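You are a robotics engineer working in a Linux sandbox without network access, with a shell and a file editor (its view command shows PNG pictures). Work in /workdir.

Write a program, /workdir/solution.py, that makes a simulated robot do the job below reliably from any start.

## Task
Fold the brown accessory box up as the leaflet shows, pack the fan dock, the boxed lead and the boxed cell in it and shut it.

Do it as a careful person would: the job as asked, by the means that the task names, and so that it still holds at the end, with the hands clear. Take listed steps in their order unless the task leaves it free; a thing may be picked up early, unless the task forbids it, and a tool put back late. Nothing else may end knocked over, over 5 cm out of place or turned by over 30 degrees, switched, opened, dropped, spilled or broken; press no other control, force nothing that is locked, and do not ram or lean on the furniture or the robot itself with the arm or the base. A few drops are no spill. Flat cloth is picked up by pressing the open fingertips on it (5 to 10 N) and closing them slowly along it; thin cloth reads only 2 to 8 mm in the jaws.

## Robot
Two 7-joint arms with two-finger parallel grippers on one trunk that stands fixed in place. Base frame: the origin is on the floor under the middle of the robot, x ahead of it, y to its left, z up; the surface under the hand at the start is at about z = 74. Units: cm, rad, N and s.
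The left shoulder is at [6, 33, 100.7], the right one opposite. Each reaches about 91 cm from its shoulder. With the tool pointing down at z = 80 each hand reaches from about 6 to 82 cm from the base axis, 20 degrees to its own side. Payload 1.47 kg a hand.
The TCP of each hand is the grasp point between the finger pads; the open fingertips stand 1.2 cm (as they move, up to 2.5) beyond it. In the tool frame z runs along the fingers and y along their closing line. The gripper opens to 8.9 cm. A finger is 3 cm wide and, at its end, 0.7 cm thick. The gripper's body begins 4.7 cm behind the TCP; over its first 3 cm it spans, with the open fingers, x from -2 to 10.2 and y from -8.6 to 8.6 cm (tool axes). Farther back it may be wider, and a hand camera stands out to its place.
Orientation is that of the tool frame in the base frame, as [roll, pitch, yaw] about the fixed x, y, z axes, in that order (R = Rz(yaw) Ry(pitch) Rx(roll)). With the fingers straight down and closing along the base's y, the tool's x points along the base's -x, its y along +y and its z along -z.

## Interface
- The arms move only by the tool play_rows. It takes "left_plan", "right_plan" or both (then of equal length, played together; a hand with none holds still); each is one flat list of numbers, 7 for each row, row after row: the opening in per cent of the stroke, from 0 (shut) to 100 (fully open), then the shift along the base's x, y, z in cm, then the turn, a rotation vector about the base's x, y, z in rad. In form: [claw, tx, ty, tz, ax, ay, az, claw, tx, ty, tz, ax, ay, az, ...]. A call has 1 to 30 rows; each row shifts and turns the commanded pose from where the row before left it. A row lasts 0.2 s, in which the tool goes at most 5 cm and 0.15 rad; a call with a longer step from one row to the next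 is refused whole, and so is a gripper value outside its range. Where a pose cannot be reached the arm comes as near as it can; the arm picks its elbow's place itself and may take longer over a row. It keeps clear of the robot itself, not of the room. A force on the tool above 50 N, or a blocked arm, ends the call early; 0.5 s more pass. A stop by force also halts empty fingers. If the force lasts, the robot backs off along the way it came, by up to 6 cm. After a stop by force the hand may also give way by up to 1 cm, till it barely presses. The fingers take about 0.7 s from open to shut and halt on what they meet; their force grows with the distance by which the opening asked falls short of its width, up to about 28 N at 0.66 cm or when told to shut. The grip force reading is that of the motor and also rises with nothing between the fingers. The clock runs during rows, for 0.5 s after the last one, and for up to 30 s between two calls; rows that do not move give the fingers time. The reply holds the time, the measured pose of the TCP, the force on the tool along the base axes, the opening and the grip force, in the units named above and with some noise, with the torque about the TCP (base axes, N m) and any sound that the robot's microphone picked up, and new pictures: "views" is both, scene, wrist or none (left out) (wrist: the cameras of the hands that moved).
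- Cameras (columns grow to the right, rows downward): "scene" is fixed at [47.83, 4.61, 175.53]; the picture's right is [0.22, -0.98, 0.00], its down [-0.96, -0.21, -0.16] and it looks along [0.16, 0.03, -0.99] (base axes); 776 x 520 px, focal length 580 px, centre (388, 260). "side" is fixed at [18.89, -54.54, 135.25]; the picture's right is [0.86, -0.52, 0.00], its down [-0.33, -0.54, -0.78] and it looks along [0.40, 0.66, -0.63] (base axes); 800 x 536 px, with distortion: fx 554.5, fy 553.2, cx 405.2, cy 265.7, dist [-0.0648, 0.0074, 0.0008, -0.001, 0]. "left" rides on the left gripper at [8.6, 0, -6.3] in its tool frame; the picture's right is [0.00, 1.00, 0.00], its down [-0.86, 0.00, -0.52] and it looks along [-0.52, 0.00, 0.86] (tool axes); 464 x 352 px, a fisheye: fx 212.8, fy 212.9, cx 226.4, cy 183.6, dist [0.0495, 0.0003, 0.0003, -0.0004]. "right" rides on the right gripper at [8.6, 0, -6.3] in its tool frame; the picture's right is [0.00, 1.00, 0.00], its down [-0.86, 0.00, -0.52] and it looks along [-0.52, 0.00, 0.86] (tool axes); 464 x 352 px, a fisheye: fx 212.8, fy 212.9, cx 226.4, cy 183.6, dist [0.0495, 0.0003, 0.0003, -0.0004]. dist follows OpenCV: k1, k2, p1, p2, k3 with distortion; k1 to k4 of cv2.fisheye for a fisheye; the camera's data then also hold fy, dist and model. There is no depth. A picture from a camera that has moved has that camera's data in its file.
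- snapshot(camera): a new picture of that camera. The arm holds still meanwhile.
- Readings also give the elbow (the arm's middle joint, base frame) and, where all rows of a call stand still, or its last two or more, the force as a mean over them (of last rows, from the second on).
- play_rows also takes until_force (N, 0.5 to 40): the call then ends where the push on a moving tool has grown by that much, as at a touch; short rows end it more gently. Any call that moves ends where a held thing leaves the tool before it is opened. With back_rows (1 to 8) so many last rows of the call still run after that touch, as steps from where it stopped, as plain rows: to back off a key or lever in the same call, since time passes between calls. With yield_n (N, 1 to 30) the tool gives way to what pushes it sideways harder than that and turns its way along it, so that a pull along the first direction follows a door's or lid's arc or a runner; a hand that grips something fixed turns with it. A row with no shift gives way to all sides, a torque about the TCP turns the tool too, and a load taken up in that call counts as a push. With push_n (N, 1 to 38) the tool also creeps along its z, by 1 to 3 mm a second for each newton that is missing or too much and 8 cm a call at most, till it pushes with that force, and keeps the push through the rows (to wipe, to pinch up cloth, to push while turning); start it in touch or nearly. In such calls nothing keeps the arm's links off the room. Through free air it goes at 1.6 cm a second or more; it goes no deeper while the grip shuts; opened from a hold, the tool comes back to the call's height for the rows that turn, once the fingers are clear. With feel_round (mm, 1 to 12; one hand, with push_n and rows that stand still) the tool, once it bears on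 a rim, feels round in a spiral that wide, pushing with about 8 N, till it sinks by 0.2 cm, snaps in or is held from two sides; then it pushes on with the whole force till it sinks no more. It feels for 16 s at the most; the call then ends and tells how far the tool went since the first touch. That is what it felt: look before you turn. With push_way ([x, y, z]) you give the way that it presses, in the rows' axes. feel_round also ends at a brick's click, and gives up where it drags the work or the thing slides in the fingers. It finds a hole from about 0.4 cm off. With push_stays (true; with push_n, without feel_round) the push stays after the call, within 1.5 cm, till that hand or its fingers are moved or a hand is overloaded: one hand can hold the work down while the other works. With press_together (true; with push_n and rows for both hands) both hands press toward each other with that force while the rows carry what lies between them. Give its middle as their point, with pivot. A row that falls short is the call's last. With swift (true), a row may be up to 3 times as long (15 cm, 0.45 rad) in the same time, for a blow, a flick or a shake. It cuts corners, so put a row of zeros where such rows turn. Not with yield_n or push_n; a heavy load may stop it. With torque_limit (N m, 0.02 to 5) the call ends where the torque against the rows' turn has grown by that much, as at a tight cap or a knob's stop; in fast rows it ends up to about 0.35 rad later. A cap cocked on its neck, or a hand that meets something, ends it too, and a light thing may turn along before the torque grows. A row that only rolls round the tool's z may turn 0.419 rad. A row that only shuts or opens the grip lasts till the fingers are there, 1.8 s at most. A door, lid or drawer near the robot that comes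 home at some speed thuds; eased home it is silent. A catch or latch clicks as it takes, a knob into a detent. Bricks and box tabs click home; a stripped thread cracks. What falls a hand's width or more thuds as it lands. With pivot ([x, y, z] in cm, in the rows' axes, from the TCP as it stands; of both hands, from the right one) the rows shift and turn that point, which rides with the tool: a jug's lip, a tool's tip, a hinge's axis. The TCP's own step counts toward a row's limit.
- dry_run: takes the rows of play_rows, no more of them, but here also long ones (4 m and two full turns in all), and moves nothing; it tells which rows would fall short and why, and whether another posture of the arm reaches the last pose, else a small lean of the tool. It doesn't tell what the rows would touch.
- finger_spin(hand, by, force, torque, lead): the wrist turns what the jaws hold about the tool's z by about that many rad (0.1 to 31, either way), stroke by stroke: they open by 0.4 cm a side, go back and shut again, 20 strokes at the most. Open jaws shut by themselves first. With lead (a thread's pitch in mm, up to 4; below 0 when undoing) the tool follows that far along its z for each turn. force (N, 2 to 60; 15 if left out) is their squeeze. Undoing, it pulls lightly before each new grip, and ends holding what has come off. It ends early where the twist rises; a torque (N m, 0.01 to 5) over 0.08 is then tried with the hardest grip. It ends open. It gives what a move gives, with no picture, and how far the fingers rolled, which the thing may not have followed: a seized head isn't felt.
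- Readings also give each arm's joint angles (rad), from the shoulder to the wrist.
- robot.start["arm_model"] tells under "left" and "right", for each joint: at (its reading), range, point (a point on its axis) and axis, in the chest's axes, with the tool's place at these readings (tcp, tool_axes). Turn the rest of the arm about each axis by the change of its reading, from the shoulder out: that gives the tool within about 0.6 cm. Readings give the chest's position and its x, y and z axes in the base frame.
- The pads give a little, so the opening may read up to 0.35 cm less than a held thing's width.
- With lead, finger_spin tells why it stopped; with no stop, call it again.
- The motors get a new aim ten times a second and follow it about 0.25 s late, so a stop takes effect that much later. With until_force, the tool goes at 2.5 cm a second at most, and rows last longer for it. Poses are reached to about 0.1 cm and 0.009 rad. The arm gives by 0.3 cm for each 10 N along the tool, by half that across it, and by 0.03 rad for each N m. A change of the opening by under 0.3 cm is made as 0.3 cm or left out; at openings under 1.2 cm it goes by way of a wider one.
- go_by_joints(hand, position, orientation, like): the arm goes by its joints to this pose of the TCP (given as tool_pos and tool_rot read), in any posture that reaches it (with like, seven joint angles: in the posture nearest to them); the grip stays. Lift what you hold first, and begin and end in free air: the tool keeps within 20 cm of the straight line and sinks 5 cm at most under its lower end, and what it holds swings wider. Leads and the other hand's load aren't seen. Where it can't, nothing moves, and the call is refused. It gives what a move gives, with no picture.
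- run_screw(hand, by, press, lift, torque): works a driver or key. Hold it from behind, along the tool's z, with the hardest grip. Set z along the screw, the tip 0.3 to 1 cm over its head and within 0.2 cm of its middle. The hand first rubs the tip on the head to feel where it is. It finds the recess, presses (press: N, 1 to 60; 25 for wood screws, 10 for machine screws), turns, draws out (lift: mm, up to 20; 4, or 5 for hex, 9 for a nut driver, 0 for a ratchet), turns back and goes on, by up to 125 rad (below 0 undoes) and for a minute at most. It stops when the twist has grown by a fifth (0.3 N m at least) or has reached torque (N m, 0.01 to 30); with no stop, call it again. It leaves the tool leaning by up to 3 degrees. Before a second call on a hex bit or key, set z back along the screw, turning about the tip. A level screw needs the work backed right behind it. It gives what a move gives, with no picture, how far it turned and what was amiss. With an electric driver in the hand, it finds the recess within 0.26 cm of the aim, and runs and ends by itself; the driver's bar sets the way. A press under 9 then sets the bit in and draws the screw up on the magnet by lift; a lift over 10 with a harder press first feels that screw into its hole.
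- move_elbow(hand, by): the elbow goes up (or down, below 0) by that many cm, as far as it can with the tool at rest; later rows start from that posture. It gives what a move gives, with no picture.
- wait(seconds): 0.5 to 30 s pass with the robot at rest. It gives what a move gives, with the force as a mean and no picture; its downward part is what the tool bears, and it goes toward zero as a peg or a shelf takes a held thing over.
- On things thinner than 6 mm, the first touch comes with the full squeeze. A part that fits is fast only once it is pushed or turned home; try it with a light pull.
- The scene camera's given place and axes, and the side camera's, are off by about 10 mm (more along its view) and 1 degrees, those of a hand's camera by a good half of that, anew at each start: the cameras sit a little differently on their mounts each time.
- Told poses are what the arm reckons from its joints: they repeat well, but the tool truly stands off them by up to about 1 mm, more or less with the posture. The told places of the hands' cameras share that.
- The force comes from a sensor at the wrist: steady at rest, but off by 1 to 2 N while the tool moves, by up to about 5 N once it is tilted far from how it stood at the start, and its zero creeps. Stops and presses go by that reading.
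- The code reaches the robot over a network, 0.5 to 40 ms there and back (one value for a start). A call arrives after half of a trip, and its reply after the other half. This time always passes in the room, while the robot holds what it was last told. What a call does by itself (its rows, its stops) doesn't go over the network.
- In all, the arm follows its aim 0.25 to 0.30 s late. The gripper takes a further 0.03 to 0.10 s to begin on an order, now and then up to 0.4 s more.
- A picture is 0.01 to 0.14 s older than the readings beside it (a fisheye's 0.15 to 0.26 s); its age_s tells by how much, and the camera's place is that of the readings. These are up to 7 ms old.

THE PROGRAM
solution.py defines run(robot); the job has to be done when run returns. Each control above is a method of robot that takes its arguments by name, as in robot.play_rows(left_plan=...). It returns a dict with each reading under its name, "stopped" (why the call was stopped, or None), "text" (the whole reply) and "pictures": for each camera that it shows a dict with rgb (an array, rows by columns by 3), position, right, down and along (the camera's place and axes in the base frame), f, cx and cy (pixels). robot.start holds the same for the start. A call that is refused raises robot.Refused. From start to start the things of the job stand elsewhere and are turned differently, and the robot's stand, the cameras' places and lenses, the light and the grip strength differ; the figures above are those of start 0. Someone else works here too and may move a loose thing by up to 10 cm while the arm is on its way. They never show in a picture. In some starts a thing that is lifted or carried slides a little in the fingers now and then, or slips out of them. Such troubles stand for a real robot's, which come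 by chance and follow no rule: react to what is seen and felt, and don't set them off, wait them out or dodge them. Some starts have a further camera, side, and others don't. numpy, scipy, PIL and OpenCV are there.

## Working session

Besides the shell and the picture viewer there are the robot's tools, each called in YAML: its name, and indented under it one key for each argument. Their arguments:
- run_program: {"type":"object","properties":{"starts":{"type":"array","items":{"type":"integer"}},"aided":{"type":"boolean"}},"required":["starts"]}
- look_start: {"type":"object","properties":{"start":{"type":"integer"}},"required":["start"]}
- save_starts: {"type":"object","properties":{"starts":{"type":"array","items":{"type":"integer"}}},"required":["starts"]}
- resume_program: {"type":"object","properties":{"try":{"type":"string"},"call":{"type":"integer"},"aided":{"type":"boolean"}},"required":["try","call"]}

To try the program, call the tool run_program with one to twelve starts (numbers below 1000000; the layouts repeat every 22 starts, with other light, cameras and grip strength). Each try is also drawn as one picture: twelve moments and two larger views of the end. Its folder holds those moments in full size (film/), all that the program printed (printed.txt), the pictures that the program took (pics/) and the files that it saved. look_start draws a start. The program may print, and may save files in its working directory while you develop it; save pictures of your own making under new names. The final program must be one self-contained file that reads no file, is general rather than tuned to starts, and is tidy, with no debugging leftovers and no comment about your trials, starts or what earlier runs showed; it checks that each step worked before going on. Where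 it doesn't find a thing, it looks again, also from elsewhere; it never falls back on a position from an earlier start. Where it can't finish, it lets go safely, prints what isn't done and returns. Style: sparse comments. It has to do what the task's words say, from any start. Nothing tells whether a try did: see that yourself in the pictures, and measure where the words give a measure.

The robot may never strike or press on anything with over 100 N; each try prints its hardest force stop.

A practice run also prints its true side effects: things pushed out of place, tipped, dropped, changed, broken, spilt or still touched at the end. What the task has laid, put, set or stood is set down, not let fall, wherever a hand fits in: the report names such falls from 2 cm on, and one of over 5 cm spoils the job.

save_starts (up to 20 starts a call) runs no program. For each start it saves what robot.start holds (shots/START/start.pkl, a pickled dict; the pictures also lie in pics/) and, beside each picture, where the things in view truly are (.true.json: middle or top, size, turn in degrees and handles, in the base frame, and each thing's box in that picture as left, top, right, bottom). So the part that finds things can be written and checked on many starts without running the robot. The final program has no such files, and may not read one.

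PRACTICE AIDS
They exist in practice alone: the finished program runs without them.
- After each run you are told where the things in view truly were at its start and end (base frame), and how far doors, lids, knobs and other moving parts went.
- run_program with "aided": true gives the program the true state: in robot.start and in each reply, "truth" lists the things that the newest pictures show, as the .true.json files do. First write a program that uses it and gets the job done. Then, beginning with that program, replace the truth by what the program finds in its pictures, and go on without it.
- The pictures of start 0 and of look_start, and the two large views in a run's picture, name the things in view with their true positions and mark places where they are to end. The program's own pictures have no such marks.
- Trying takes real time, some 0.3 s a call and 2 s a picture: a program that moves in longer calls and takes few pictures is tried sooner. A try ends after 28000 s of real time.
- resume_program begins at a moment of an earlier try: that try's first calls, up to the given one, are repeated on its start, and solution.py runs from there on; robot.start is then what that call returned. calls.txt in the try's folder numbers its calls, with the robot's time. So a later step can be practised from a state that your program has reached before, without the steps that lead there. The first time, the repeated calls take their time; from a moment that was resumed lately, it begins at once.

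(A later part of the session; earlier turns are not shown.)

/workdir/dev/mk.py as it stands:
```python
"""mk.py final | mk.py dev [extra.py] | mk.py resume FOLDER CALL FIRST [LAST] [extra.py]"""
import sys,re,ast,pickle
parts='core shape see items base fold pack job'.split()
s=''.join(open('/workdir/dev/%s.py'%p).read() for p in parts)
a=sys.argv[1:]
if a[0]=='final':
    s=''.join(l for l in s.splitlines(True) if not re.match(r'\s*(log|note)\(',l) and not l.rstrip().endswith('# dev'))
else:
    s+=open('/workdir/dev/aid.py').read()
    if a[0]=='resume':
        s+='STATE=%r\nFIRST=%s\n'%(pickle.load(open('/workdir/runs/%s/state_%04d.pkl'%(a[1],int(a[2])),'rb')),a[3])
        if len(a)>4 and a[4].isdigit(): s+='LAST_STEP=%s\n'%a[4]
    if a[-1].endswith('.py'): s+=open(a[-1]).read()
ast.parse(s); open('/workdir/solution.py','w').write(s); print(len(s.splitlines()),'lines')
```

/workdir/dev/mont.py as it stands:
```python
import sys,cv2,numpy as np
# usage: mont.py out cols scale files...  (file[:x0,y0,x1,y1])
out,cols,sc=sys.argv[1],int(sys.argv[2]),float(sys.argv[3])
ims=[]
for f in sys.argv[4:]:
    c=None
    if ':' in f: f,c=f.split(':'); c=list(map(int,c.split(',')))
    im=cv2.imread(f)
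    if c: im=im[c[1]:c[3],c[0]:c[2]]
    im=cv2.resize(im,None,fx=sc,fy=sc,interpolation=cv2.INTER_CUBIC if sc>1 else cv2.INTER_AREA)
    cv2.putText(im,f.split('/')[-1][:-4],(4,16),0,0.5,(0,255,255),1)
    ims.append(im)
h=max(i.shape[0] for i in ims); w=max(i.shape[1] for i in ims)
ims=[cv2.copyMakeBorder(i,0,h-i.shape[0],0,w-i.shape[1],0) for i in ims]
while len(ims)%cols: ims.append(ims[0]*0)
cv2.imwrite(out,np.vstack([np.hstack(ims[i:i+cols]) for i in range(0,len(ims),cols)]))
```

run_program:
  starts: [313]
  aided: true

```text
start 313: the program ran to its end; ended at 562 s after 391 calls; force stops 0; side effects: ac box is still touched; picture: runs/092_start313/film.png
truly, at the start (base frame, cm): brown accessory box middle [59.8, -8.0, 74.1], turned -152.0 degrees; fan dock middle [72.7, 14.6, 75.0], turned 23.0 degrees; brown accessory box inside top [59.9, -8.2, 74.3], turned -152.0 degrees; boxed lead middle [61.1, 20.4, 74.9], turned 114.0 degrees; boxed cell middle [51.5, -32.1, 75.0], turned -154.0 degrees; brown accessory box right side middle [49.1, -13.7, 74.1], turned to 0.0 degrees (shut 90.0, open 0.0); brown accessory box inner wall middle [52.3, 6.2, 74.1], turned to -0.0 degrees (shut 90.0, open 0.0); brown accessory box right back ear middle [54.1, -23.0, 74.1], turned to 0.0 degrees (shut 90.0, open 0.0); brown accessory box wall top middle [53.6, 3.8, 74.1], turned to -0.0 degrees (shut 90.0, open 0.0); brown accessory box right front ear middle [44.1, -4.2, 74.1], turned to -0.0 degrees (shut 90.0, open 0.0); brown accessory box front wall middle [54.9, 1.4, 74.1], turned to -0.0 degrees (shut 90.0, open 0.0); brown accessory box right lid wing middle [59.8, -31.8, 74.1], turned to 0.0 degrees (shut 90.0, open 0.0);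 brown accessory box back wall middle [64.8, -17.4, 74.1], turned to -0.0 degrees (shut 90.0, open 0.0); brown accessory box left front ear middle [65.5, 7.1, 74.1], turned to -0.0 degrees (shut 90.0, open 0.0); brown accessory box lid middle [69.5, -26.4, 74.1], turned to 0.0 degrees (shut 90.0, open 0.0)
truly, at the end (base frame, cm): brown accessory box middle [54.3, 5.9, 74.1], turned -180.0 degrees; fan dock middle [72.8, 25.9, 75.0], turned 23.0 degrees; brown accessory box inside top [54.3, 5.7, 74.3], turned -180.0 degrees; boxed lead middle [66.0, 34.2, 74.9], turned 113.0 degrees; boxed cell middle [51.0, -41.9, 75.0], turned -155.0 degrees; brown accessory box back wall middle [54.3, -4.7, 74.2], turned to 0.4 degrees (shut 90.0, open 0.0); brown accessory box right back ear middle [47.3, -1.9, 76.6], turned to 91.5 degrees (shut 90.0, open 0.0); brown accessory box left back ear middle [61.2, -1.7, 76.6], turned to 94.8 degrees (shut 90.0, open 0.0); brown accessory box right side middle [44.6, 5.9, 76.6], turned to 88.8 degrees (shut 90.0, open 0.0); brown accessory box left side middle [64.0, 5.9, 76.6], turned to 88.8 degrees (shut 90.0, open 0.0); brown accessory box wall top middle [54.2, 13.7, 79.1], turned to 79.9 degrees (shut 90.0, open 0.0); brown accessory box inner wall middle [54.2, 13.4, 76.8], turned to 99.1 degrees (shut 90.0, open 0.0); brown accessory box front wall middle [54.2, 14.1, 76.6], turned to 89.5 degrees (shut 90.0, open 0.0); brown accessory box right front ear middle [47.5, 13.7, 76.7], turned to 89.6 degrees (shut 90.0, open 0.0); brown accessory box left front ear middle [61.0, 13.8, 76.7], turned to 89.6 degrees (shut 90.0, open 0.0); brown accessory box lid middle [54.3, -14.8, 74.2], turned to -0.4 degrees (shut 90.0,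 open 0.0)
truly, parts that move: brown accessory box right side turns from 90 (shut) to 0 (open) degrees: 0 at the start, 0 to 135.6 on the way, 88.8 at the end; brown accessory box inner wall turns from 90 (shut) to 0 (open) degrees: -0 at the start, -0.9 to 106.6 on the way, 99.1 at the end; brown accessory box right back ear turns from 90 (shut) to 0 (open) degrees: 0 at the start, -2.4 to 156.4 on the way, 91.5 at the end; brown accessory box wall top turns from 90 (shut) to 0 (open) degrees: -0 at the start, -0 to 125.3 on the way, 79.9 at the end; brown accessory box right front ear turns from 90 (shut) to 0 (open) degrees: -0 at the start, -2.4 to 131.1 on the way, 89.6 at the end; brown accessory box front wall turns from 90 (shut) to 0 (open) degrees: -0 at the start, -0 to 91.3 on the way, 89.5 at the end; brown accessory box right lid wing turns from 90 (shut) to 0 (open) degrees: 0 at the start, 0 to 0 on the way, 0 at the end; brown accessory box back wall turns from 90 (shut) to 0 (open) degrees: -0 at the start, -0.4 to 0.4 on the way, 0.4 at the end
The box is folded, packed and shut.
```

```bash
cd /workdir; sed -n '/== roll/,$p' runs/092_start313/log.txt | cut -c1-200 | head -70
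```

```text
== roll the front wall over and lock it
   located 0.74 err [0.35 0.15] -0.4 [look #287]  
   located 0.89 err [ 0.21 -0.14] -0.2 FW -4/0 WT 21/0 [look #294]  
   floor 0.04 True (0.11 -0.03 6 4) (0.09 -0.04 7 4) [over #304] 54.1 5.9 -180 t0 nFE=82 fFE=82 FW=3 WT=125 IW=11
   located 0.90 err [ 0.27 -0.11] -0.2 FW 12/1 WT 66/72 [look #311]  nFE=74 fFE=78 FW=1 WT=72 IW=4
0.32 [-0.4  2.4 -0.2] [clamped #315] 54.2 5.9 -180 t0 WT=85
0.6 [ 1.4  3.2 -2.5] [bent #318]  nS=75 fS=75 nFE=83 fFE=83 FW=68 WT=47 IW=-1
 [free #323]  nFE=74 fFE=78 FW=36 WT=64 IW=1
   located 0.92 err [ 0.24 -0.04] -0.2 FW 37/36 WT 64/64 [look #329]  
 [backed #332]  nFE=101 fFE=99 FW=85 WT=60
5.68 [-2.4  3.1  0.7] [rolled #334]  nFE=104 fFE=103 FW=89 WT=57
4.72 [-2.1  2.4  0.3] [rolled #336]  nS=78 fS=79 nFE=106 fFE=105 WT=61 IW=3
4.35 [-1.3  2.5  4.3] [rolled #338]  nS=86 fS=86 nFE=109 fFE=109 FW=91 WT=74 IW=9
4.33 [-1.2  3.3  6. ] [rolled #340]  nS=90 fS=90 nFE=106 fFE=106 WT=86
4.0 [-5.2  4.1 12. ] [rolled #343]  nS=92 fS=92 nFE=103 fFE=103 WT=89 IW=16
3.68 [-3.5  3.6 11.8] [rolled #347]  nFE=98 fFE=98 WT=85 IW=34
2.84 [-0.6  5.  10.8] [rolled #349]  nFE=92 fFE=92 WT=99 IW=40
2.04 [-2.7 -1.4 11.2] [squeezed #358]  nFE=90 fFE=90 FW=89 WT=97 IW=63
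1.83 [-3.1 -2.2 11.1] [squeezed #367]  nS=89 fS=89 WT=87 IW=76
1.6 [-4.3 -0.2 12.5] [squeezed #376] 54.3 5.9 -180 t0 WT=79 IW=89
0.97 [-1.5  1.7  7.1] [squeezed #385]  WT=75 IW=106
NOTE 386 play_rows ['heard: click, click']
 [pulled #388]  FW=90 WT=80 IW=101
 [locked #391]  IW=99
The box is folded, packed and shut.
```

```bash
cd /workdir; cat > tmp/x5.py <<'E'

OldJob = Job
class Job(OldJob):
    def steps(self):
        return [("roll", self.roll_front)]
E
python3 dev/mk.py resume 092_start313 329 6 6 tmp/x5.py
```

```text
1754 lines
```

resume_program:
  try: "091_start313"
  call: 306
  aided: true

```text
start 313: the program ran to its end; ended at 637 s after 132 calls; force stops 0; side effects: ac box is still touched; picture: runs/093_start313/film.png
truly, at the start (base frame, cm): brown accessory box middle [59.8, -8.0, 74.1], turned -152.0 degrees; fan dock middle [72.7, 14.6, 75.0], turned 23.0 degrees; brown accessory box inside top [59.9, -8.2, 74.3], turned -152.0 degrees; boxed lead middle [61.1, 20.4, 74.9], turned 114.0 degrees; boxed cell middle [51.5, -32.1, 75.0], turned -154.0 degrees; brown accessory box right side middle [49.1, -13.7, 74.1], turned to 0.0 degrees (shut 90.0, open 0.0); brown accessory box inner wall middle [52.3, 6.2, 74.1], turned to -0.0 degrees (shut 90.0, open 0.0); brown accessory box right back ear middle [54.1, -23.0, 74.1], turned to 0.0 degrees (shut 90.0, open 0.0); brown accessory box wall top middle [53.6, 3.8, 74.1], turned to -0.0 degrees (shut 90.0, open 0.0); brown accessory box right front ear middle [44.1, -4.2, 74.1], turned to -0.0 degrees (shut 90.0, open 0.0); brown accessory box front wall middle [54.9, 1.4, 74.1], turned to -0.0 degrees (shut 90.0, open 0.0); brown accessory box right lid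 wing middle [59.8, -31.8, 74.1], turned to 0.0 degrees (shut 90.0, open 0.0); brown accessory box back wall middle [64.8, -17.4, 74.1], turned to -0.0 degrees (shut 90.0, open 0.0); brown accessory box left front ear middle [65.5, 7.1, 74.1], turned to -0.0 degrees (shut 90.0, open 0.0); brown accessory box lid middle [69.5, -26.4, 74.1], turned to 0.0 degrees (shut 90.0, open 0.0)
truly, at the end (base frame, cm): brown accessory box middle [54.4, 6.1, 74.1], turned -180.0 degrees; fan dock middle [72.7, 25.9, 75.0], turned 23.0 degrees; brown accessory box inside top [54.4, 5.9, 74.3], turned -180.0 degrees; boxed lead middle [66.1, 34.1, 74.9], turned 113.0 degrees; boxed cell middle [51.0, -41.9, 75.0], turned -155.0 degrees; brown accessory box back wall middle [54.4, -4.6, 74.2], turned to 0.4 degrees (shut 90.0, open 0.0); brown accessory box right back ear middle [47.5, -1.7, 76.6], turned to 91.2 degrees (shut 90.0, open 0.0); brown accessory box left back ear middle [61.4, -1.5, 76.6], turned to 94.9 degrees (shut 90.0, open 0.0); brown accessory box right side middle [44.7, 6.1, 76.6], turned to 88.8 degrees (shut 90.0, open 0.0); brown accessory box left side middle [64.1, 6.1, 76.6], turned to 88.8 degrees (shut 90.0, open 0.0); brown accessory box wall top middle [54.4, 13.9, 79.1], turned to 80.0 degrees (shut 90.0, open 0.0); brown accessory box inner wall middle [54.4, 13.5, 76.8], turned to 99.1 degrees (shut 90.0, open 0.0); brown accessory box front wall middle [54.4, 14.3, 76.6], turned to 89.5 degrees (shut 90.0, open 0.0); brown accessory box right front ear middle [47.6, 13.9, 76.7], turned to 89.6 degrees (shut 90.0, open 0.0); brown accessory box left front ear middle [61.2, 13.9, 76.7], turned to 89.6 degrees (shut 90.0, open 0.0); brown accessory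 box lid middle [54.4, -14.7, 74.2], turned to -0.4 degrees (shut 90.0, open 0.0)
truly, parts that move: brown accessory box right side turns from 90 (shut) to 0 (open) degrees: 0 at the start, 0 to 135.8 on the way, 88.8 at the end; brown accessory box inner wall turns from 90 (shut) to 0 (open) degrees: -0 at the start, -5.1 to 108.3 on the way, 99.1 at the end; brown accessory box right back ear turns from 90 (shut) to 0 (open) degrees: 0 at the start, -2.7 to 155.8 on the way, 91.2 at the end; brown accessory box wall top turns from 90 (shut) to 0 (open) degrees: -0 at the start, -0 to 124.7 on the way, 80 at the end; brown accessory box right front ear turns from 90 (shut) to 0 (open) degrees: -0 at the start, -2.7 to 132.2 on the way, 89.6 at the end; brown accessory box front wall turns from 90 (shut) to 0 (open) degrees: -0 at the start, -0 to 91.8 on the way, 89.5 at the end; brown accessory box right lid wing turns from 90 (shut) to 0 (open) degrees: 0 at the start, 0 to 0 on the way, 0 at the end; brown accessory box back wall turns from 90 (shut) to 0 (open) degrees: -0 at the start, -0 to 0.4 on the way, 0.4 at the end
The box is folded, packed and shut.
```

```bash
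cd /workdir; cat runs/093_start313/log.txt | cut -c1-200 | head -60
```

```text
== roll
   located 0.91 err [ 0.28 -0.07] -0.3 NBE 104/91 FW 43/39 WT 55/59 [look #5] 54.2 6.1 -179 t0 nS=75 fS=75 nFE=75 fFE=79 nBE=91 fBE=95 FW=39 WT=59
 [backed #8]  nFE=102 fFE=101 FW=88 WT=58
5.75 [-2.   2.9 -0.3] [rolled #10]  nFE=104 fFE=103 FW=90 WT=56
4.68 [ 0.   2.8 -0.9] [rolled #12]  nS=79 fS=79 nFE=107 fFE=106 FW=92 WT=60 IW=2
4.44 [-1.8  4.1  4.5] [rolled #14]  nS=86 fS=86 WT=76 IW=8
4.28 [-2.9  4.8  8.1] [rolled #16]  nS=90 fS=90 WT=86
4.05 [-3.8  4.8 12.1] [rolled #21]  nS=92 fS=92 nFE=105 IW=16
3.79 [-3.5  4.8 14.6] [rolled #26] 54.3 6.1 -180 t0 nFE=101 fFE=101 WT=83 IW=33
2.88 [-0.9  6.3 10.9] [rolled #28]  nFE=90 fFE=91 WT=99 IW=38
2.0 [-3.2  1.2 13.3] [squeezed #37]  FW=89 WT=97 IW=62
2.0 [-3.9 -1.4 11.7] [squeezed #46]  nS=90 fS=90 WT=95 IW=65
1.96 [-4.2  2.1 14.1] [squeezed #55]  IW=67
1.96 [-3.8  0.7 11.7] [squeezed #64]  WT=91 IW=70
1.88 [-4.9  0.2 13. ] [squeezed #73]  WT=89 IW=74
1.83 [-4.5 -0.1  9.5] [squeezed #82] 54.4 6.1 -180 t0 WT=87 IW=77
 [locked #85]  nS=83 fS=83 nFE=82 fFE=82 FW=52 WT=67 IW=42 LID=-0
   located 0.86 err [ 0.27 -0.09] -0.0 FW 54/52 WT 80/67 [look #91]  
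 [backed #94]  nFE=97 fFE=100 FW=88 WT=55 IW=39
5.73 [-1.6  2.7 -0.3] [rolled #96]  fFE=96 FW=91
4.8 [-0.8  3.9 -1.6] [rolled #98]  
4.35 [-0.3  4.3 -0.8] [rolled #100]  
4.33 [-0.7  3.6  3.2] [rolled #102]  IW=49
3.88 [-2.4  5.9  6.6] [rolled #104]  nS=85 fS=85 nFE=95 fFE=95 IW=60
3.49 [-4.1  5.8  9.6] [rolled #106]  IW=72
2.8 [0.4 6.2 9.1] [rolled #108]  nS=88 fS=88 nFE=93 fFE=93 WT=76 IW=68
1.6 [-2.3  1.3  8.1] [squeezed #117]  nFE=90 fFE=90 FW=89 IW=91
0.92 [-4.   4.4 10.6] [squeezed #126]  WT=73 IW=107
NOTE 127 play_rows ['heard: click, click']
 [pulled #129]  FW=90 WT=80 IW=101
 [locked #132]  IW=99
The box is folded, packed and shut.
```

```bash
cd /workdir; ls runs/091_start313/pics | grep png | sort -n | awk -F_ '$1>330 && $1<480' | tr '\n' ' '; sed -n '382,408p' runs/091_start313/calls.txt | tr '\n' ';'; ls runs/091_start313
```

```text
343_left.png 344_right.png 345_scene.png 417_left.png 418_right.png 419_scene.png 449_left.png 450_right.png 451_scene.png 457_left.png 467_left.png 474_left.png 475_right.png 476_scene.png 382 588.7 s play_rows;383 592.0 s play_rows;384 594.6 s play_rows;385 596.6 s play_rows;386 598.5 s play_rows;387 599.9 s play_rows;388 601.1 s play_rows;389 602.9 s play_rows;390 603.9 s play_rows;391 605.2 s play_rows;392 607.7 s play_rows;393 608.6 s play_rows;394 609.6 s play_rows;395 610.6 s play_rows;396 611.5 s play_rows;397 612.5 s play_rows;398 613.5 s play_rows;399 614.6 s play_rows;400 616.2 s play_rows;401 617.4 s play_rows;402 618.9 s play_rows;403 619.9 s play_rows;404 621.3 s go_by_joints;405 622.7 s play_rows;406 624.1 s go_by_joints;407 626.2 s play_rows;408 628.5 s go_by_joints;calls.txt
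film
film.png
pics
printed.txt
solution.py
```

```bash
cd /workdir; P=runs/091_start313/pics; python3 dev/mont.py tmp/m.png 3 1.0 $P/417_left.png $P/418_right.png $P/419_scene.png:120,170,584,520 runs/091_start313/film/04_616s.png:120,170,584,520 $P/451_scene.png:120,170,584,520 $P/474_left.png
```

```text
(no output)
```

View /workdir/tmp/m.png

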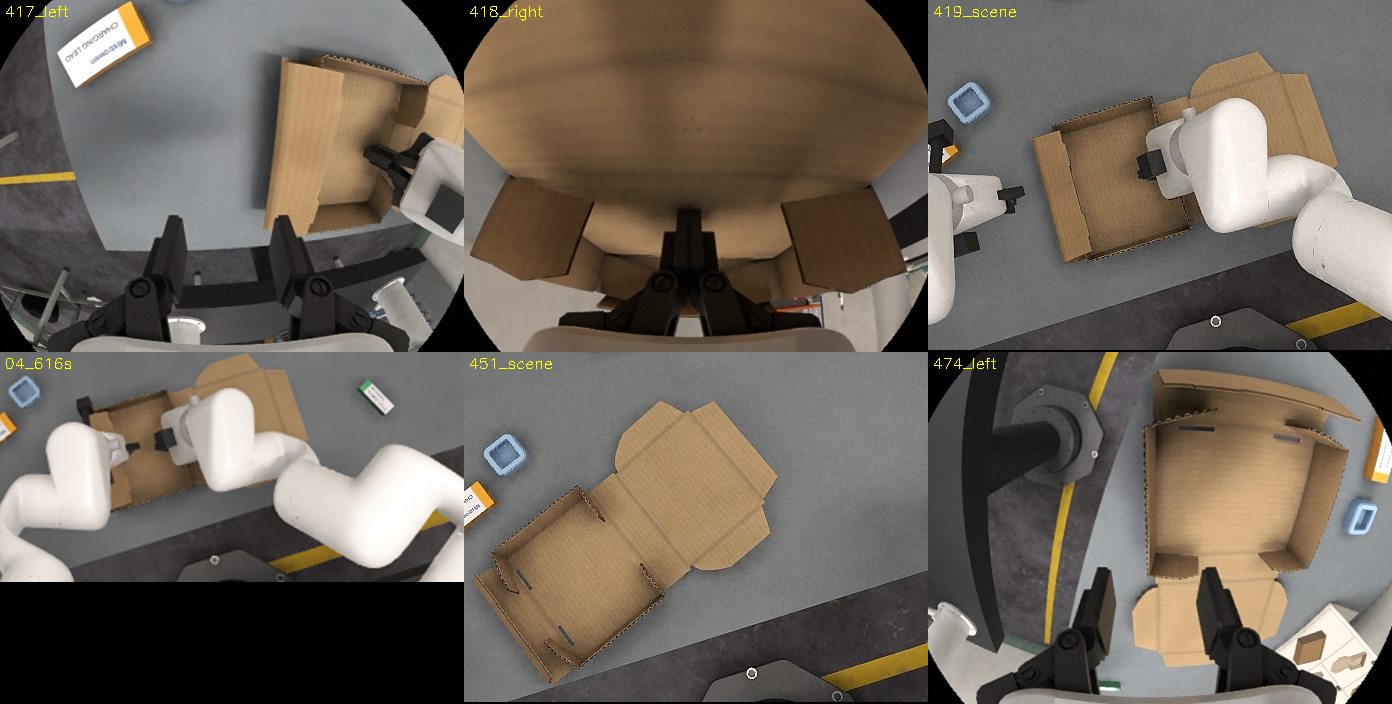

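```bash
cd /workdir; cat > solution.py <<'E'
import cv2
def run(robot):
    print("\n".join(l for l in robot.start["text"].split("\n") if not l.startswith(("chest", "right_j", "left_j", "right_e", "left_e", "right_t", "right_f", "right_g"))))
    for c in ("left", "scene"):
        cv2.imwrite("now_%s.png" % c, robot.snapshot(camera=c)["pictures"][c]["rgb"][:, :, ::-1])
E
```

```text
(no output)
```

resume_program:
  try: "091_start313"
  call: 386

```text
start 313: the program ran to its end; ended at 599 s after 2 calls; force stops 0; side effects: ac box is still touched; ac box front is still touched; ac box inner is still touched; picture: runs/094_start313/film.png
truly, at the start (base frame, cm): brown accessory box middle [59.8, -8.0, 74.1], turned -152.0 degrees; fan dock middle [72.7, 14.6, 75.0], turned 23.0 degrees; brown accessory box inside top [59.9, -8.2, 74.3], turned -152.0 degrees; boxed lead middle [61.1, 20.4, 74.9], turned 114.0 degrees; boxed cell middle [51.5, -32.1, 75.0], turned -154.0 degrees; brown accessory box right side middle [49.1, -13.7, 74.1], turned to 0.0 degrees (shut 90.0, open 0.0); brown accessory box inner wall middle [52.3, 6.2, 74.1], turned to -0.0 degrees (shut 90.0, open 0.0); brown accessory box right back ear middle [54.1, -23.0, 74.1], turned to 0.0 degrees (shut 90.0, open 0.0); brown accessory box wall top middle [53.6, 3.8, 74.1], turned to -0.0 degrees (shut 90.0, open 0.0); brown accessory box right front ear middle [44.1, -4.2, 74.1], turned to -0.0 degrees (shut 90.0, open 0.0); brown accessory box front wall middle [54.9, 1.4, 74.1], turned to -0.0 degrees (shut 90.0, open 0.0); brown accessory box right lid wing middle [59.8, -31.8, 74.1], turned to 0.0 degrees (shut 90.0, open 0.0); brown accessory box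 back wall middle [64.8, -17.4, 74.1], turned to -0.0 degrees (shut 90.0, open 0.0); brown accessory box left front ear middle [65.5, 7.1, 74.1], turned to -0.0 degrees (shut 90.0, open 0.0); brown accessory box lid middle [69.5, -26.4, 74.1], turned to 0.0 degrees (shut 90.0, open 0.0)
truly, at the end (base frame, cm): brown accessory box middle [54.4, 6.1, 74.1], turned -180.0 degrees; fan dock middle [72.7, 25.9, 75.0], turned 23.0 degrees; brown accessory box inside top [54.4, 5.9, 74.3], turned -180.0 degrees; boxed lead middle [66.1, 34.1, 74.9], turned 113.0 degrees; boxed cell middle [51.0, -41.9, 75.0], turned -155.0 degrees; brown accessory box wall top middle [54.3, 13.9, 79.3], turned to 54.0 degrees (shut 90.0, open 0.0); brown accessory box inner wall middle [54.3, 11.2, 79.3], turned to 38.1 degrees (shut 90.0, open 0.0); brown accessory box front wall middle [54.3, 14.2, 76.6], turned to 91.1 degrees (shut 90.0, open 0.0); brown accessory box back wall middle [54.4, -4.5, 74.2], turned to 0.4 degrees (shut 90.0, open 0.0); brown accessory box right back ear middle [47.2, -1.7, 76.9], turned to 91.3 degrees (shut 90.0, open 0.0); brown accessory box left front ear middle [61.4, 13.6, 76.9], turned to 97.3 degrees (shut 90.0, open 0.0); brown accessory box left back ear middle [61.6, -1.5, 76.9], turned to 94.9 degrees (shut 90.0, open 0.0); brown accessory box right front ear middle [47.3, 13.5, 76.9], turned to 97.2 degrees (shut 90.0, open 0.0); brown accessory box right side middle [44.4, 6.1, 76.6], turned to 83.4 degrees (shut 90.0, open 0.0); brown accessory box left side middle [64.3, 6.1, 76.6], turned to 83.4 degrees (shut 90.0, open 0.0); brown accessory box lid middle [54.5, -14.6, 74.2], turned to -0.4 degrees (shut 90.0, open 0.0)
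truly, parts that move: brown accessory box right side turns from 90 (shut) to 0 (open) degrees: 0 at the start, 0 to 91.7 on the way, 83.4 at the end; brown accessory box inner wall turns from 90 (shut) to 0 (open) degrees: -0 at the start, -0.5 to 66.7 on the way, 38.1 at the end; brown accessory box right back ear turns from 90 (shut) to 0 (open) degrees: 0 at the start, 0 to 91.4 on the way, 91.3 at the end; brown accessory box wall top turns from 90 (shut) to 0 (open) degrees: -0 at the start, -0 to 98.4 on the way, 54 at the end; brown accessory box right front ear turns from 90 (shut) to 0 (open) degrees: -0 at the start, -0 to 109.7 on the way, 97.2 at the end; brown accessory box front wall turns from 90 (shut) to 0 (open) degrees: -0 at the start, -0 to 92.8 on the way, 91.1 at the end; brown accessory box right lid wing turns from 90 (shut) to 0 (open) degrees: 0 at the start, 0 to 0 on the way, 0 at the end; brown accessory box back wall turns from 90 (shut) to 0 (open) degrees: -0 at the start, -0 to 0.4 on the way, 0.4 at the end
t: 598.5
left_tool_pos: [54.77, 13.06, 80.76]
left_tool_rot: [2.791, -0.005, 0.004]
left_contact_force: [-0.2, 3.4, 0.0]
left_torque: [0.02, 0.01, -0.01]
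left_grip_width: 4.35
left_finger_force: 1.9
right_contact_force: [0.2, -1.2, 33.7]
right_still pressing with: 35
left joints allow a turn about the tool's z of: [4.014, -3.316]
```

```bash
cd /workdir && python3 dev/mk.py final && diff solution.py dev/final_090.py && echo same; cat dev/fold.py; wc -l dev/*.py solution.py
```

```text
1532 lines
same


Panel = namedtuple("Panel", "name x y out length camera")
FRONT = Panel("front wall", 0, FRONT_Y, Y, WALL + ROLL_TOP + INNER, X)


class Folder(Bench):
    def finger(self, panel, d, z):
        """An upright finger whose inner face is d outside the panel's crease."""
        box = self.box
        return Pose(box.at(panel.x, panel.y, z) + box.axes @ panel.out * (d + FINGER), attitude(box.axes @ panel.camera))

    def pad(self, panel, d, z, lean=5.0, width=5.0):
        """Open jaws with the end of the outer finger's pad d outside the panel's crease."""
        box = self.box
        out = box.axes @ panel.out
        tip = box.at(panel.x, panel.y, z) + out * d + (Z * sin(lean) - out * cos(lean)) * width / 2
        return Pose(tip, attitude(box.axes @ panel.camera, lean, out), width)

    def catch_edge(self, hand, panel, push):
        """Sets a pad on the table against a flat panel's edge; returns the table's height and the give, or None."""
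        arms, length, out = self.arms, panel.length, self.box.axes @ panel.out

        def felt():
            tip = arms.pose(hand).tip - self.pad(panel, 0, 0).tip
            force = arms.force(hand) - free
            return tip @ out, tip[2], force @ out, force[2]

        for gap in (1.2, 0.4):
            arms.move(hand, self.pad(panel, length + gap, 3.0))
            if not arms.move(hand, self.pad(panel, length + gap, 0.7), until_force=10):
                return None
            free = arms.force(hand)
            arms.move(hand, self.pad(panel, length + gap, -0.5), step=0.12, until_force=4)
            floor = felt()[1]
            # Beyond the table's edge it is the inner finger that touches, on the card.
            on_table = floor > -0.08
            log("   floor %.2f" % floor, on_table, end="")
            if floor > 0.22:
                return None
            if not on_table and self.pad(panel, length - 1.5, 0, width=0).tip[0] >= self.top.edge:
                if gap > 1:
                    continue
                floor = max(floor, -0.2) + 0.22
            d, z = length - 0.3, floor - 0.2 * on_table
            arms.move(hand, self.pad(panel, length + gap, z + 0.3 * (not on_table)), self.pad(panel, length + gap - 0.1, z))
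            arms.move(hand, self.pad(panel, d, z), step=0.35)
            snagged = felt()[0] > length + 0.55
            if not snagged:
                break
            log(" snagged", end="")
            arms.move(hand, self.pad(panel, length + gap, 0.5))
        else:
            return None
        for _ in range(7):
            edge, height, against, up = felt()
            log(" (%.2f %.2f %.0f %.0f)" % (edge - length, height, against, up), end="")
            missing = push + 0.3 * up * on_table - against
            if edge < length - 1.0:
                return floor, 0.0
            if missing < 1.5 and (up > 1.0 or not on_table):
                self.box = self.box.moved(out * np.clip(edge - length, -0.5, 0.4))
                return floor, min(edge, length + 0.4) - d
            d -= np.clip(missing / 13, 0, 0.6)
            z -= np.clip((4 - up) / 25, -0.15, 0.2) * on_table
            arms.move(hand, self.pad(panel, d, z), step=0.35)

    def prise(self, hand, panel, push, angle=58.0):
        """Lifts a flat panel by the friction of a finger pad on its edge, far enough to break its crease."""
        caught = self.catch_edge(hand, panel, push)
        if not caught:
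            return False
        (floor, give), length, path = caught, panel.length, []
        for a in np.arange(0.0, angle + 0.1, 12.5 / length):
            r = length - give * np.interp(a, [20, 60], [1, 0.6])
            path.append(self.pad(panel, r * cos(a), floor + r * sin(a) + np.interp(a * length, [0, 30], [-0.15, 0.1]) * cos(a)))
        self.arms.move(hand, *path)
        log("   top", self.arms.force(hand), end="")
        note("prised")
        high = (length + 0.6) * sin(angle)
        self.arms.move(hand, self.pad(panel, (length + 0.8) * cos(angle), high), self.pad(panel, length + 1.5, high),
                       self.finger(panel, length + 1.5, high), step=1.2)
        return True

    def sweep(self, hand, panel, angle, dwell):
        """Takes a raised panel on with the face of an upright finger and bends it over to the angle."""
        arms, length = self.arms, panel.length
        arms.move(hand, self.finger(panel, length + 1.5, 4.0), self.finger(panel, length + 1.5, 0.3))
        path = []
        for a in np.append(np.arange(10.0, angle, 5.0), angle):
            r = length - np.interp(a, [20, 60, 90], [0.5, 0.35, 0.9])
            z = r * sin(a) - np.interp(a, [20, 60, 90], [0.4, 0.55, 0]) + CARD * max(0, -cos(a))
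            path.append(self.finger(panel, r * cos(a) + CARD / 2 * sin(a), max(0.3, z)))
        arms.move(hand, *path, step=0.45)
        arms.wait(dwell)
        log("   swept", arms.force(hand), end="")
        note("swept")
        back = [self.finger(panel, (length + 0.8) * cos(a), (length + 0.8) * sin(a)) for a in np.arange(min(angle, 140), 89, -12.0)]
        arms.move(hand, *back, self.finger(panel, length + 1.5, length + 2), step=1.5)

    def look_at(self, hand, panel):
        self.approach(hand, lambda: self.pad(panel, panel.length + 1.2, 0), panel.name)
        return self.angles[panel.name]

    def bend(self, hand, panel, holder, pin, push, angle, rest):
        """Folds a panel up and over until it stays at `rest` degrees or more."""
        for attempt in range(5):
            self.hold(holder, *pin)
            now = self.look_at(hand, panel)
            if now >= rest:
                return
            self.hold(holder, *pin)
            if now > 15 or self.prise(hand, panel, push + attempt):
                self.sweep(hand, panel, angle, 8 + 10 * attempt if now > 15 else 8)
                self.angles[panel.name] = rest + 10
        if self.look_at(hand, panel) < rest - 8:
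            raise Failed("the %s does not stay up" % panel.name)

    def raise_side(self, sign):
        panel = Panel(named("side", sign), sign * SIDE_X, 2.0, sign * X, WALL, Y)
        self.bend(self.front, panel, self.back, (-3.0 * sign, -2.0), 12, 140, 68)

    def slide(self, goal):
        """Draws the blank along the table by its raised side."""
        arms, hand = self.arms, self.front
        self.park(self.back)

        def grip(box, z, width):
            return Pose(box.at(-SIDE_X - 0.1 * width, 0, z), attitude(box.y), width)

        for _ in range(4):
            self.approach(hand, lambda: grip(self.box, 0, 5))
            box = self.box
            way, spin = goal.origin - box.origin, goal.turn_from(box)
            if np.linalg.norm(way) < 1.0 and abs(spin) < 3:
                return
            arms.move(hand, grip(box, 6.5, 5))
            if not arms.move(hand, grip(box, 2.4, 5), until_force=8):
                continue
            arms.move(hand, grip(box, 2.4, 0), grip(box, 2.4, 0), step=0.3)
            log("   side", arms.width(hand), end="")
            if arms.width(hand) > CARD / 2:
                arms.move(hand, *[grip(box.moved(way * k, spin * k), 2.4, 0) for k in np.linspace(0.1, 1, 10)], step=1.0, swing=0.05)
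                self.box = goal
            arms.move(hand, *[arms.aim[hand].opened(5).shifted(-0.5 * self.box.x)] * 2)
        raise Failed("the blank could not be drawn into reach")

    def fold_ear(self, hand, sign, end, angle, dwell):
        """Turns an ear in about its upright crease."""
        arms, name = self.arms, named("front ear" if end > 0 else "back ear", sign)

        def behind(a, away=0.0):
            along, normal = vec(-sign * sin(a), end * cos(a), 0), vec(sign * cos(a), end * sin(a), 0)
            corner = vec(1.0, 1.5, 0) * np.clip(4 * normal, -1, 1)
            p = vec(sign * (SIDE_X + away), end * EAR_Y, 1.6) + 3.8 * along + CARD / 2 * normal + corner
            return Pose(self.box.at(*p), attitude(end * self.box.y))

        if self.angles.get(name, 0) > 20:
            return
        self.approach(hand, lambda: behind(0, 3), height=10)
        if not arms.move(hand, behind(0, 3), until_force=8):
            raise Failed("there is no room beside the " + name)
        free = arms.force(hand)  # dev
        arms.move(hand, *[behind(a) for a in np.append(np.arange(0, angle, 7.5), angle)], step=0.8)
        arms.wait(dwell)
        log("   ear", arms.force(hand) - free, end="")
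        note("ear held")
        arms.move(hand, *[behind(a) for a in np.arange(angle - 15, 44, -15)], step=2)
        self.rise(hand, 10)
        self.angles[name] = 0.55 * angle
        before, views = self.box, self.locate()
        straight, bent = (sum(view.agreement(folded(self.box, {**self.angles, name: a})) for view in views) for a in (0, 0.55 * angle))
        log("   bent by %.4f" % (bent - straight))
        if straight > bent + 0.003 or np.linalg.norm(self.box.origin - before.origin) > 2:
            self.angles[name] = 0
            raise Failed("the %s is not folded in" % name)

    def fold_back_ears(self):
        self.park(self.back)
        self.hold(self.front, 0, 2, force=15)
        for sign in (FAR, NEAR):
            self.fold_ear(self.back, sign, -1, 166, 6)

    def hold_base(self):
        self.hold(self.back, 0, -3.5, lean=26)

    def fold_front_ears(self):
        self.park(self.front)
        self.hold_base()
        for sign in (FAR, NEAR):
            self.fold_ear(self.front, sign, 1, 142, 3)

    def astride(self, inner, outer):
        """The jaws across the front wall, their pads' ends at these (distance inside the crease, height)."""
        box = self.box
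        inner, outer = (box.at(0, FRONT_Y - s, z) for s, z in (inner, outer))
        lean = np.degrees(np.arctan2((inner - outer)[2], (outer - inner) @ box.y))
        return Pose((inner + outer) / 2, attitude(box.x, lean, box.y), np.linalg.norm(inner - outer))

    def crease_strip(self):
        """Wedges a pad under the inner wall and bends it over, so that the outer of its two creases gives first."""
        arms, hand, wall = self.arms, self.front, FRONT
        caught = self.catch_edge(hand, wall, 7)
        if not caught:
            return
        (floor, give), path = caught, []
        for a in np.r_[0:6:1.2, 6:31:3.0]:
            r = wall.length - give - np.interp(a, [0, 15, 25, 30], [0, 0.3, 0.8, 1.2])
            z = floor + r * sin(a) + np.interp(a, [0, 3], [-0.15, 0.05])
            path.append(self.pad(wall, r * cos(a), z, np.interp(a, [4, 22], [5, 45])))

        def under(slope):
            r = np.interp(slope, [60, 130], [3.9, 3.4])
            d, z = WALL + r * cos(slope) + 0.15 * sin(slope), r * sin(slope) + np.interp(slope, [60, 130], [0.55, 0.3])
            return self.pad(wall, d, z, np.interp(slope, [55, 100], [45, 0]))

        arms.move(hand, *path, *[under(a) for a in range(60, 141, 4)])
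        arms.wait(5)
        note("over", [self.back])
        arms.move(hand, *[under(a) for a in (120, 105, 95, 80)], self.pad(wall, wall.length, 4.5, 0), step=0.8)

    def on_strip(self, angle, lean, r, width=0.0):
        """The jaws on the strip, r beyond its outer crease, with the front wall at this angle."""
        box = self.box
        crease = box.at(0, FRONT_Y + WALL * cos(angle), CARD / 2 + WALL * sin(angle))
        return Pose(crease + r * (Z * cos(lean) + box.y * sin(lean)), attitude(box.x, lean, box.y), width)

    def clamp_strip(self, way_in, way_out, way_back):
        """Shuts the jaws on the strip, takes it along a path, waits for the creases to set and lets go."""
        arms, hand = self.arms, self.front
        arms.move(hand, *way_in, *[way_in[-1].opened(0)] * 2, step=0.5)
        log(arms.width(hand), arms.force(hand), end="")
        note("clamped", [self.back])
        if arms.width(hand) > CARD / 2 and arms.move(hand, *way_out, step=0.45, swing=0.06, until_force=25):
            arms.wait(5)
            log(arms.width(hand), arms.force(hand), end="")
            note("bent", [self.back])
            arms.move(hand, *way_back, step=0.8)
        arms.grip(hand, 5)
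        arms.shift(hand, 6 * Z)
        note("free")

    def lift_wall(self):
        """Lifts the front wall by the strip, which already stands up."""
        def held(angle, width=0.0):
            return self.on_strip(angle, np.interp(angle, [20, 70], [0, -15]), 2.6, width)

        self.arms.move(self.front, self.pad(FRONT, FRONT.length - 0.5, 7, 0, 8))
        if self.arms.move(self.front, self.pad(FRONT, FRONT.length - 0.5, 2.6, 0, 8), until_force=8):
            self.clamp_strip([self.pad(FRONT, WALL + 0.15, 3.2, 0, 5), held(6, CARD)], [held(a) for a in range(10, 81, 5)], [held(a) for a in (65, 50, 40)])

    def bend_strip(self):
        """With the front wall up and the strip still straight: takes the strip over its inner crease and bends the outer one."""
        def held(k, width=0.0):
            return self.on_strip(60 - 53 * k, 15 - 43 * k, 0.55, width)

        self.arms.move(self.front, self.pad(FRONT, FRONT.length + 0.5, 10, 20, 7))
        if self.arms.move(self.front, self.pad(FRONT, FRONT.length + 0.5, 4.8, 20, 7), until_force=8):
            self.clamp_strip([self.pad(FRONT, 2.7, 4.9, 15, 4), held(0, CARD)], [held(k) for k in np.linspace(0, 1, 12)], [held(0.55)])

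    def roll_front(self):
        for _ in range(8):
            self.hold_base()
            self.approach(self.front, lambda: self.pad(FRONT, FRONT.length + 1.2, 0), "front wall", "wall top")
            self.hold_base()
            wall, top = self.angles["front wall"], self.angles["wall top"]
            if wall > 80:
                break
            if wall < 26:
                self.lift_wall() if top > 45 else self.crease_strip()
            elif top < 36:
                self.bend_strip()
            else:
                self.arms.clicks = 0
                self.tuck()
                if self.lock_tabs():
                    break
                self.angles.update({"front wall": 60, "wall top": 75, "inner wall": 45})
        else:
            raise Failed("the inner wall's tabs are not in their slots")
        self.angles.update({named(part, s): 90 for part in ("side", "front ear") for s in (NEAR, FAR)})
        self.angles.update({"front wall": 90, "wall top": 82, "inner wall": 97})

    def tuck(self):
        arms, hand = self.arms, self.front

        def backing(s, z):
            return self.astride((s + 8.8 * cos(48), z + 8.8 * sin(48)), (s, z))

        arms.move(hand, backing(-8, 10), backing(-8, 6), backing(-6, 1.5))
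        arms.move(hand, backing(-3.6, 1.5), backing(-2.6, 2.6), backing(-1.4, 3.5), backing(0.05, 3.8), step=0.5)
        note("backed", [self.back])
        way = [(3.1, 8.5, 3.8), (3.7, 6.8, 3.8), (4.1, 5.2, 3.7), (4.1, 4.3, 3.5), (3.8, 3.45, 3.2), (3.3, 2.7, 2.7), (2.7, 2.0, 2.0)]
        for s, z, outer in way:
            arms.move(hand, self.astride((s, z), (0.0, outer)), step=0.25, swing=0.05)
            for _ in range(3):
                if arms.force(hand)[2] > 12:
                    arms.wait(1.5)
            log(arms.width(hand), arms.force(hand), end="")
            note("rolled", [self.back])

    def lock_tabs(self):
        """Rocks the squeezing jaws: one way lifts the tabs over the floor, the other pulls them into their slots."""
        arms, hand, box = self.arms, self.front, self.box

        def rocked(s, z, lean, tight=0.7):
            across, inner = box.y * cos(lean) + Z * sin(lean), box.at(0, FRONT_Y - s, z)
            width = (box.at(0, FRONT_Y + CARD / 2, WALL + CARD / 2) - inner) @ across
            return Pose(inner + across * width / 2, attitude(box.x, -lean, box.y), max(0, width - tight))

        for lean in (16, 18, 20, 20, 20, 20):
            arms.move(hand, rocked(3.2, 1.6, 8, -0.2), rocked(2.9, 1.0, lean, -0.2), step=0.3, swing=0.06)
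            for k in np.linspace(0, 1, 6):
                arms.move(hand, rocked(2.4 - 1.5 * k, 1 + 0.5 * min(1, 1.2 * k), lean * (1 - k)), step=0.15, swing=0.03)
            arms.move(hand, *[rocked(0.85, 1.4, 0)] * 3)
            log(arms.width(hand), arms.force(hand), end="")
            note("squeezed", [self.back])
            if arms.width(hand) < 1.3:
                arms.move(hand, *[rocked(0.85, 1.4 - a / 50, a) for a in np.linspace(0, lean, 5)], step=0.15, swing=0.03)
                arms.wait(1)
                note("pulled", [self.back])
            if arms.clicks >= 2 or not 0.6 < arms.width(hand) < 3:
                break
        arms.move(hand, rocked(1.5, 1.5, 8, -1), rocked(1.5, 2.5, 0, -1.5), step=0.4)
        self.rise(hand)
        note("locked", [self.back])
        return arms.clicks >= 2

    def crease_lid(self):
        self.park(self.back)
        pin = (0, -15.5)
        for sign in (FAR, NEAR):
            self.bend(self.back, Panel(named("wing", sign), sign * WING_X, -22.0, sign * X, WING, -Y), self.front, pin, 17, 172, 88)
        self.bend(self.back, Panel("flap", 0, FLAP_Y, -Y, FLAP, X), self.front, pin, 18, 145, 72)

    def hold_roll(self):
        self.hold(self.front, 0, FRONT_Y + 0.05, WALL + 0.35, 20)

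    def behind_lid(self, y, z):
        """A leaning finger with the lower edge of its tip at this place."""
        box = self.box
        return Pose(box.at(0, y, z) - FINGER * sin(45) * (box.y + Z), attitude(box.x, 45, -box.y))

    def on_lid(self, rise, r=9.3):
        """The leaning finger on the lid, which stands `rise` degrees above shut."""
        off = CARD / 2 + 2 * FINGER * sin(max(0, 45 - rise))
        return self.behind_lid(BACK_Y + r * cos(rise) - off * sin(rise), 5.1 + r * sin(rise) + off * cos(rise))

    def push_lid(self, *poses, step):
        if not self.arms.move(self.back, *poses, step=step, until_force=15):
            raise Failed("the lid catches on something")

    def push_lid_up(self):
        """Slides the leaning finger under the lid and brings the back wall upright."""
        reach, start = WALL + LID, self.behind_lid(FLAP_Y - 4.5, 1.3)
        self.travel(self.back, start, 20)
        self.arms.move(self.back, start.shifted(5 * Z))
        self.push_lid(start, step=1.2)
        path = [self.behind_lid(BACK_Y - reach * cos(a) + 1.8, max(1.3, reach * sin(a) - 1.8)) for a in (0, 15, 30)]
        path += [self.behind_lid(BACK_Y - (reach - d) * cos(a) - CARD / 2 * sin(a), (reach - d) * sin(a))
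                 for a, d in ((45, 2.5), (60, 3), (75, 4.5), (90, 6))]
        self.push_lid(*path, self.on_lid(72), step=1.2)

    def raise_lid(self):
        arms, hand = self.arms, self.back

        def on_flap(a, width, depth=1.2):
            box = self.box
            along, normal = -box.y * cos(a) + Z * sin(a), box.y * sin(a) + Z * cos(a)
            return Pose(box.at(0, BACK_Y, CARD / 2) + along * (WALL + LID + 0.15) + normal * depth, attitude(box.x, a - 5, box.y), width)

        self.rise(self.front)
        self.approach(hand, lambda: on_flap(0, 3.5), "back wall", height=20)
        self.hold_roll()
        if self.angles["back wall"] < 6:
            arms.move(hand, on_flap(0, 3.5, 5))
            if not arms.move(hand, on_flap(0, 3.5), until_force=8):
                raise Failed("the jaws do not get round the flap")
            arms.move(hand, on_flap(0, 0), on_flap(0, 0))
            if arms.width(hand) < CARD / 2:
                raise Failed("the jaws missed the flap")
            arms.move(hand, *[on_flap(a, 0) for a in range(5, 56, 5)], step=1.2)
            note("lifted")
            arms.move(hand, *[on_flap(a, 0) for a in range(50, 19, -5)], step=1.2)
            arms.move(hand, on_flap(20, 4), on_flap(20, 4, 5))
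            note("released")
        self.push_lid_up()
        note("lid up")
        arms.wait(15)
        arms.move(hand, self.on_lid(90), self.behind_lid(-14, 14), self.behind_lid(-24, 14), self.behind_lid(-30, 20), step=1.5)
        self.angles["back wall"] = 40
        self.locate("back wall")
        if self.angles["back wall"] < 15:
            raise Failed("the lid has fallen back")

    def shut(self):
        arms, hand = self.arms, self.back

        def guide(y, z):
            box = self.box
            return Pose(box.at(0, y + 1.5 * cos(20), z - 1.5 * sin(20)), attitude(box.y, 20, box.y))

        self.park(hand)
        self.locate("back wall", "lid")
        self.hold_roll()
        self.angles["lid"] = 30
        self.push_lid_up()
        note("up")
        self.push_lid(*[self.on_lid(e) for e in (60, 50, 40, 33)], step=0.8)
        note("half")
        self.holding.pop(self.front)
        arms.move(self.front, guide(6.8, 7.0), guide(9.8, 7.2), step=1)
        self.push_lid(self.on_lid(26), self.on_lid(19), step=0.8)
        note("ajar")
        arms.move(self.front, guide(6.5, 7.2), step=0.5)
        self.push_lid(self.on_lid(12), step=0.8)
        note("guided")
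        arms.move(self.front, guide(9, 7.2), guide(14, 12), step=1)
        self.push_lid(*[self.on_lid(e) for e in (6, 0)], step=0.5)
        for rise in (-4, -1):
            arms.move(hand, self.on_lid(rise), step=0.2, until_force=8)
            arms.wait(15)
            log(arms.force(hand), self.box.local(arms.pose(hand).tip), end="")
            note("pressed")
            arms.shift(hand, 2.5 * Z, step=0.25)
            note("let up")
        for hand in HANDS:
            self.park(hand)
        self.angles.update({"back wall": 88, "lid": 90, "flap": 88})
        self.locate("lid", "flap")
        note("shut", ["left", "right", "scene"])
        if self.angles["back wall"] + self.angles["lid"] < 174 or self.angles["flap"] < 45:
            raise Failed("the lid does not stay shut")
   163 dev/aid.py
    70 dev/aid_old.py
   142 dev/base.py
   222 dev/core.py
    14 dev/e1.py
    22 dev/e2.py
    30 dev/e3.py
    36 dev/e4.py
    38 dev/e5.py
    42 dev/e6.py
    22 dev/e7.py
    13 dev/endview.py
  1467 dev/final_069.py
  1532 dev/final_090.py
   433 dev/fold.py
   351 dev/fold_063.py
   199 dev/fold_old.py
   116 dev/items.py
    74 dev/job.py
   100 dev/lib0.py
    22 dev/m1.py
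    10 dev/m2.py
     4 dev/m3.py
    14 dev/mk.py
    16 dev/mont.py
    13 dev/moves.py
    40 dev/off.py
    26 dev/ortho.py
   302 dev/pack.py
   208 dev/see.py
    86 dev/shape.py
    10 dev/sum.py
  1532 solution.py
  7369 total
```

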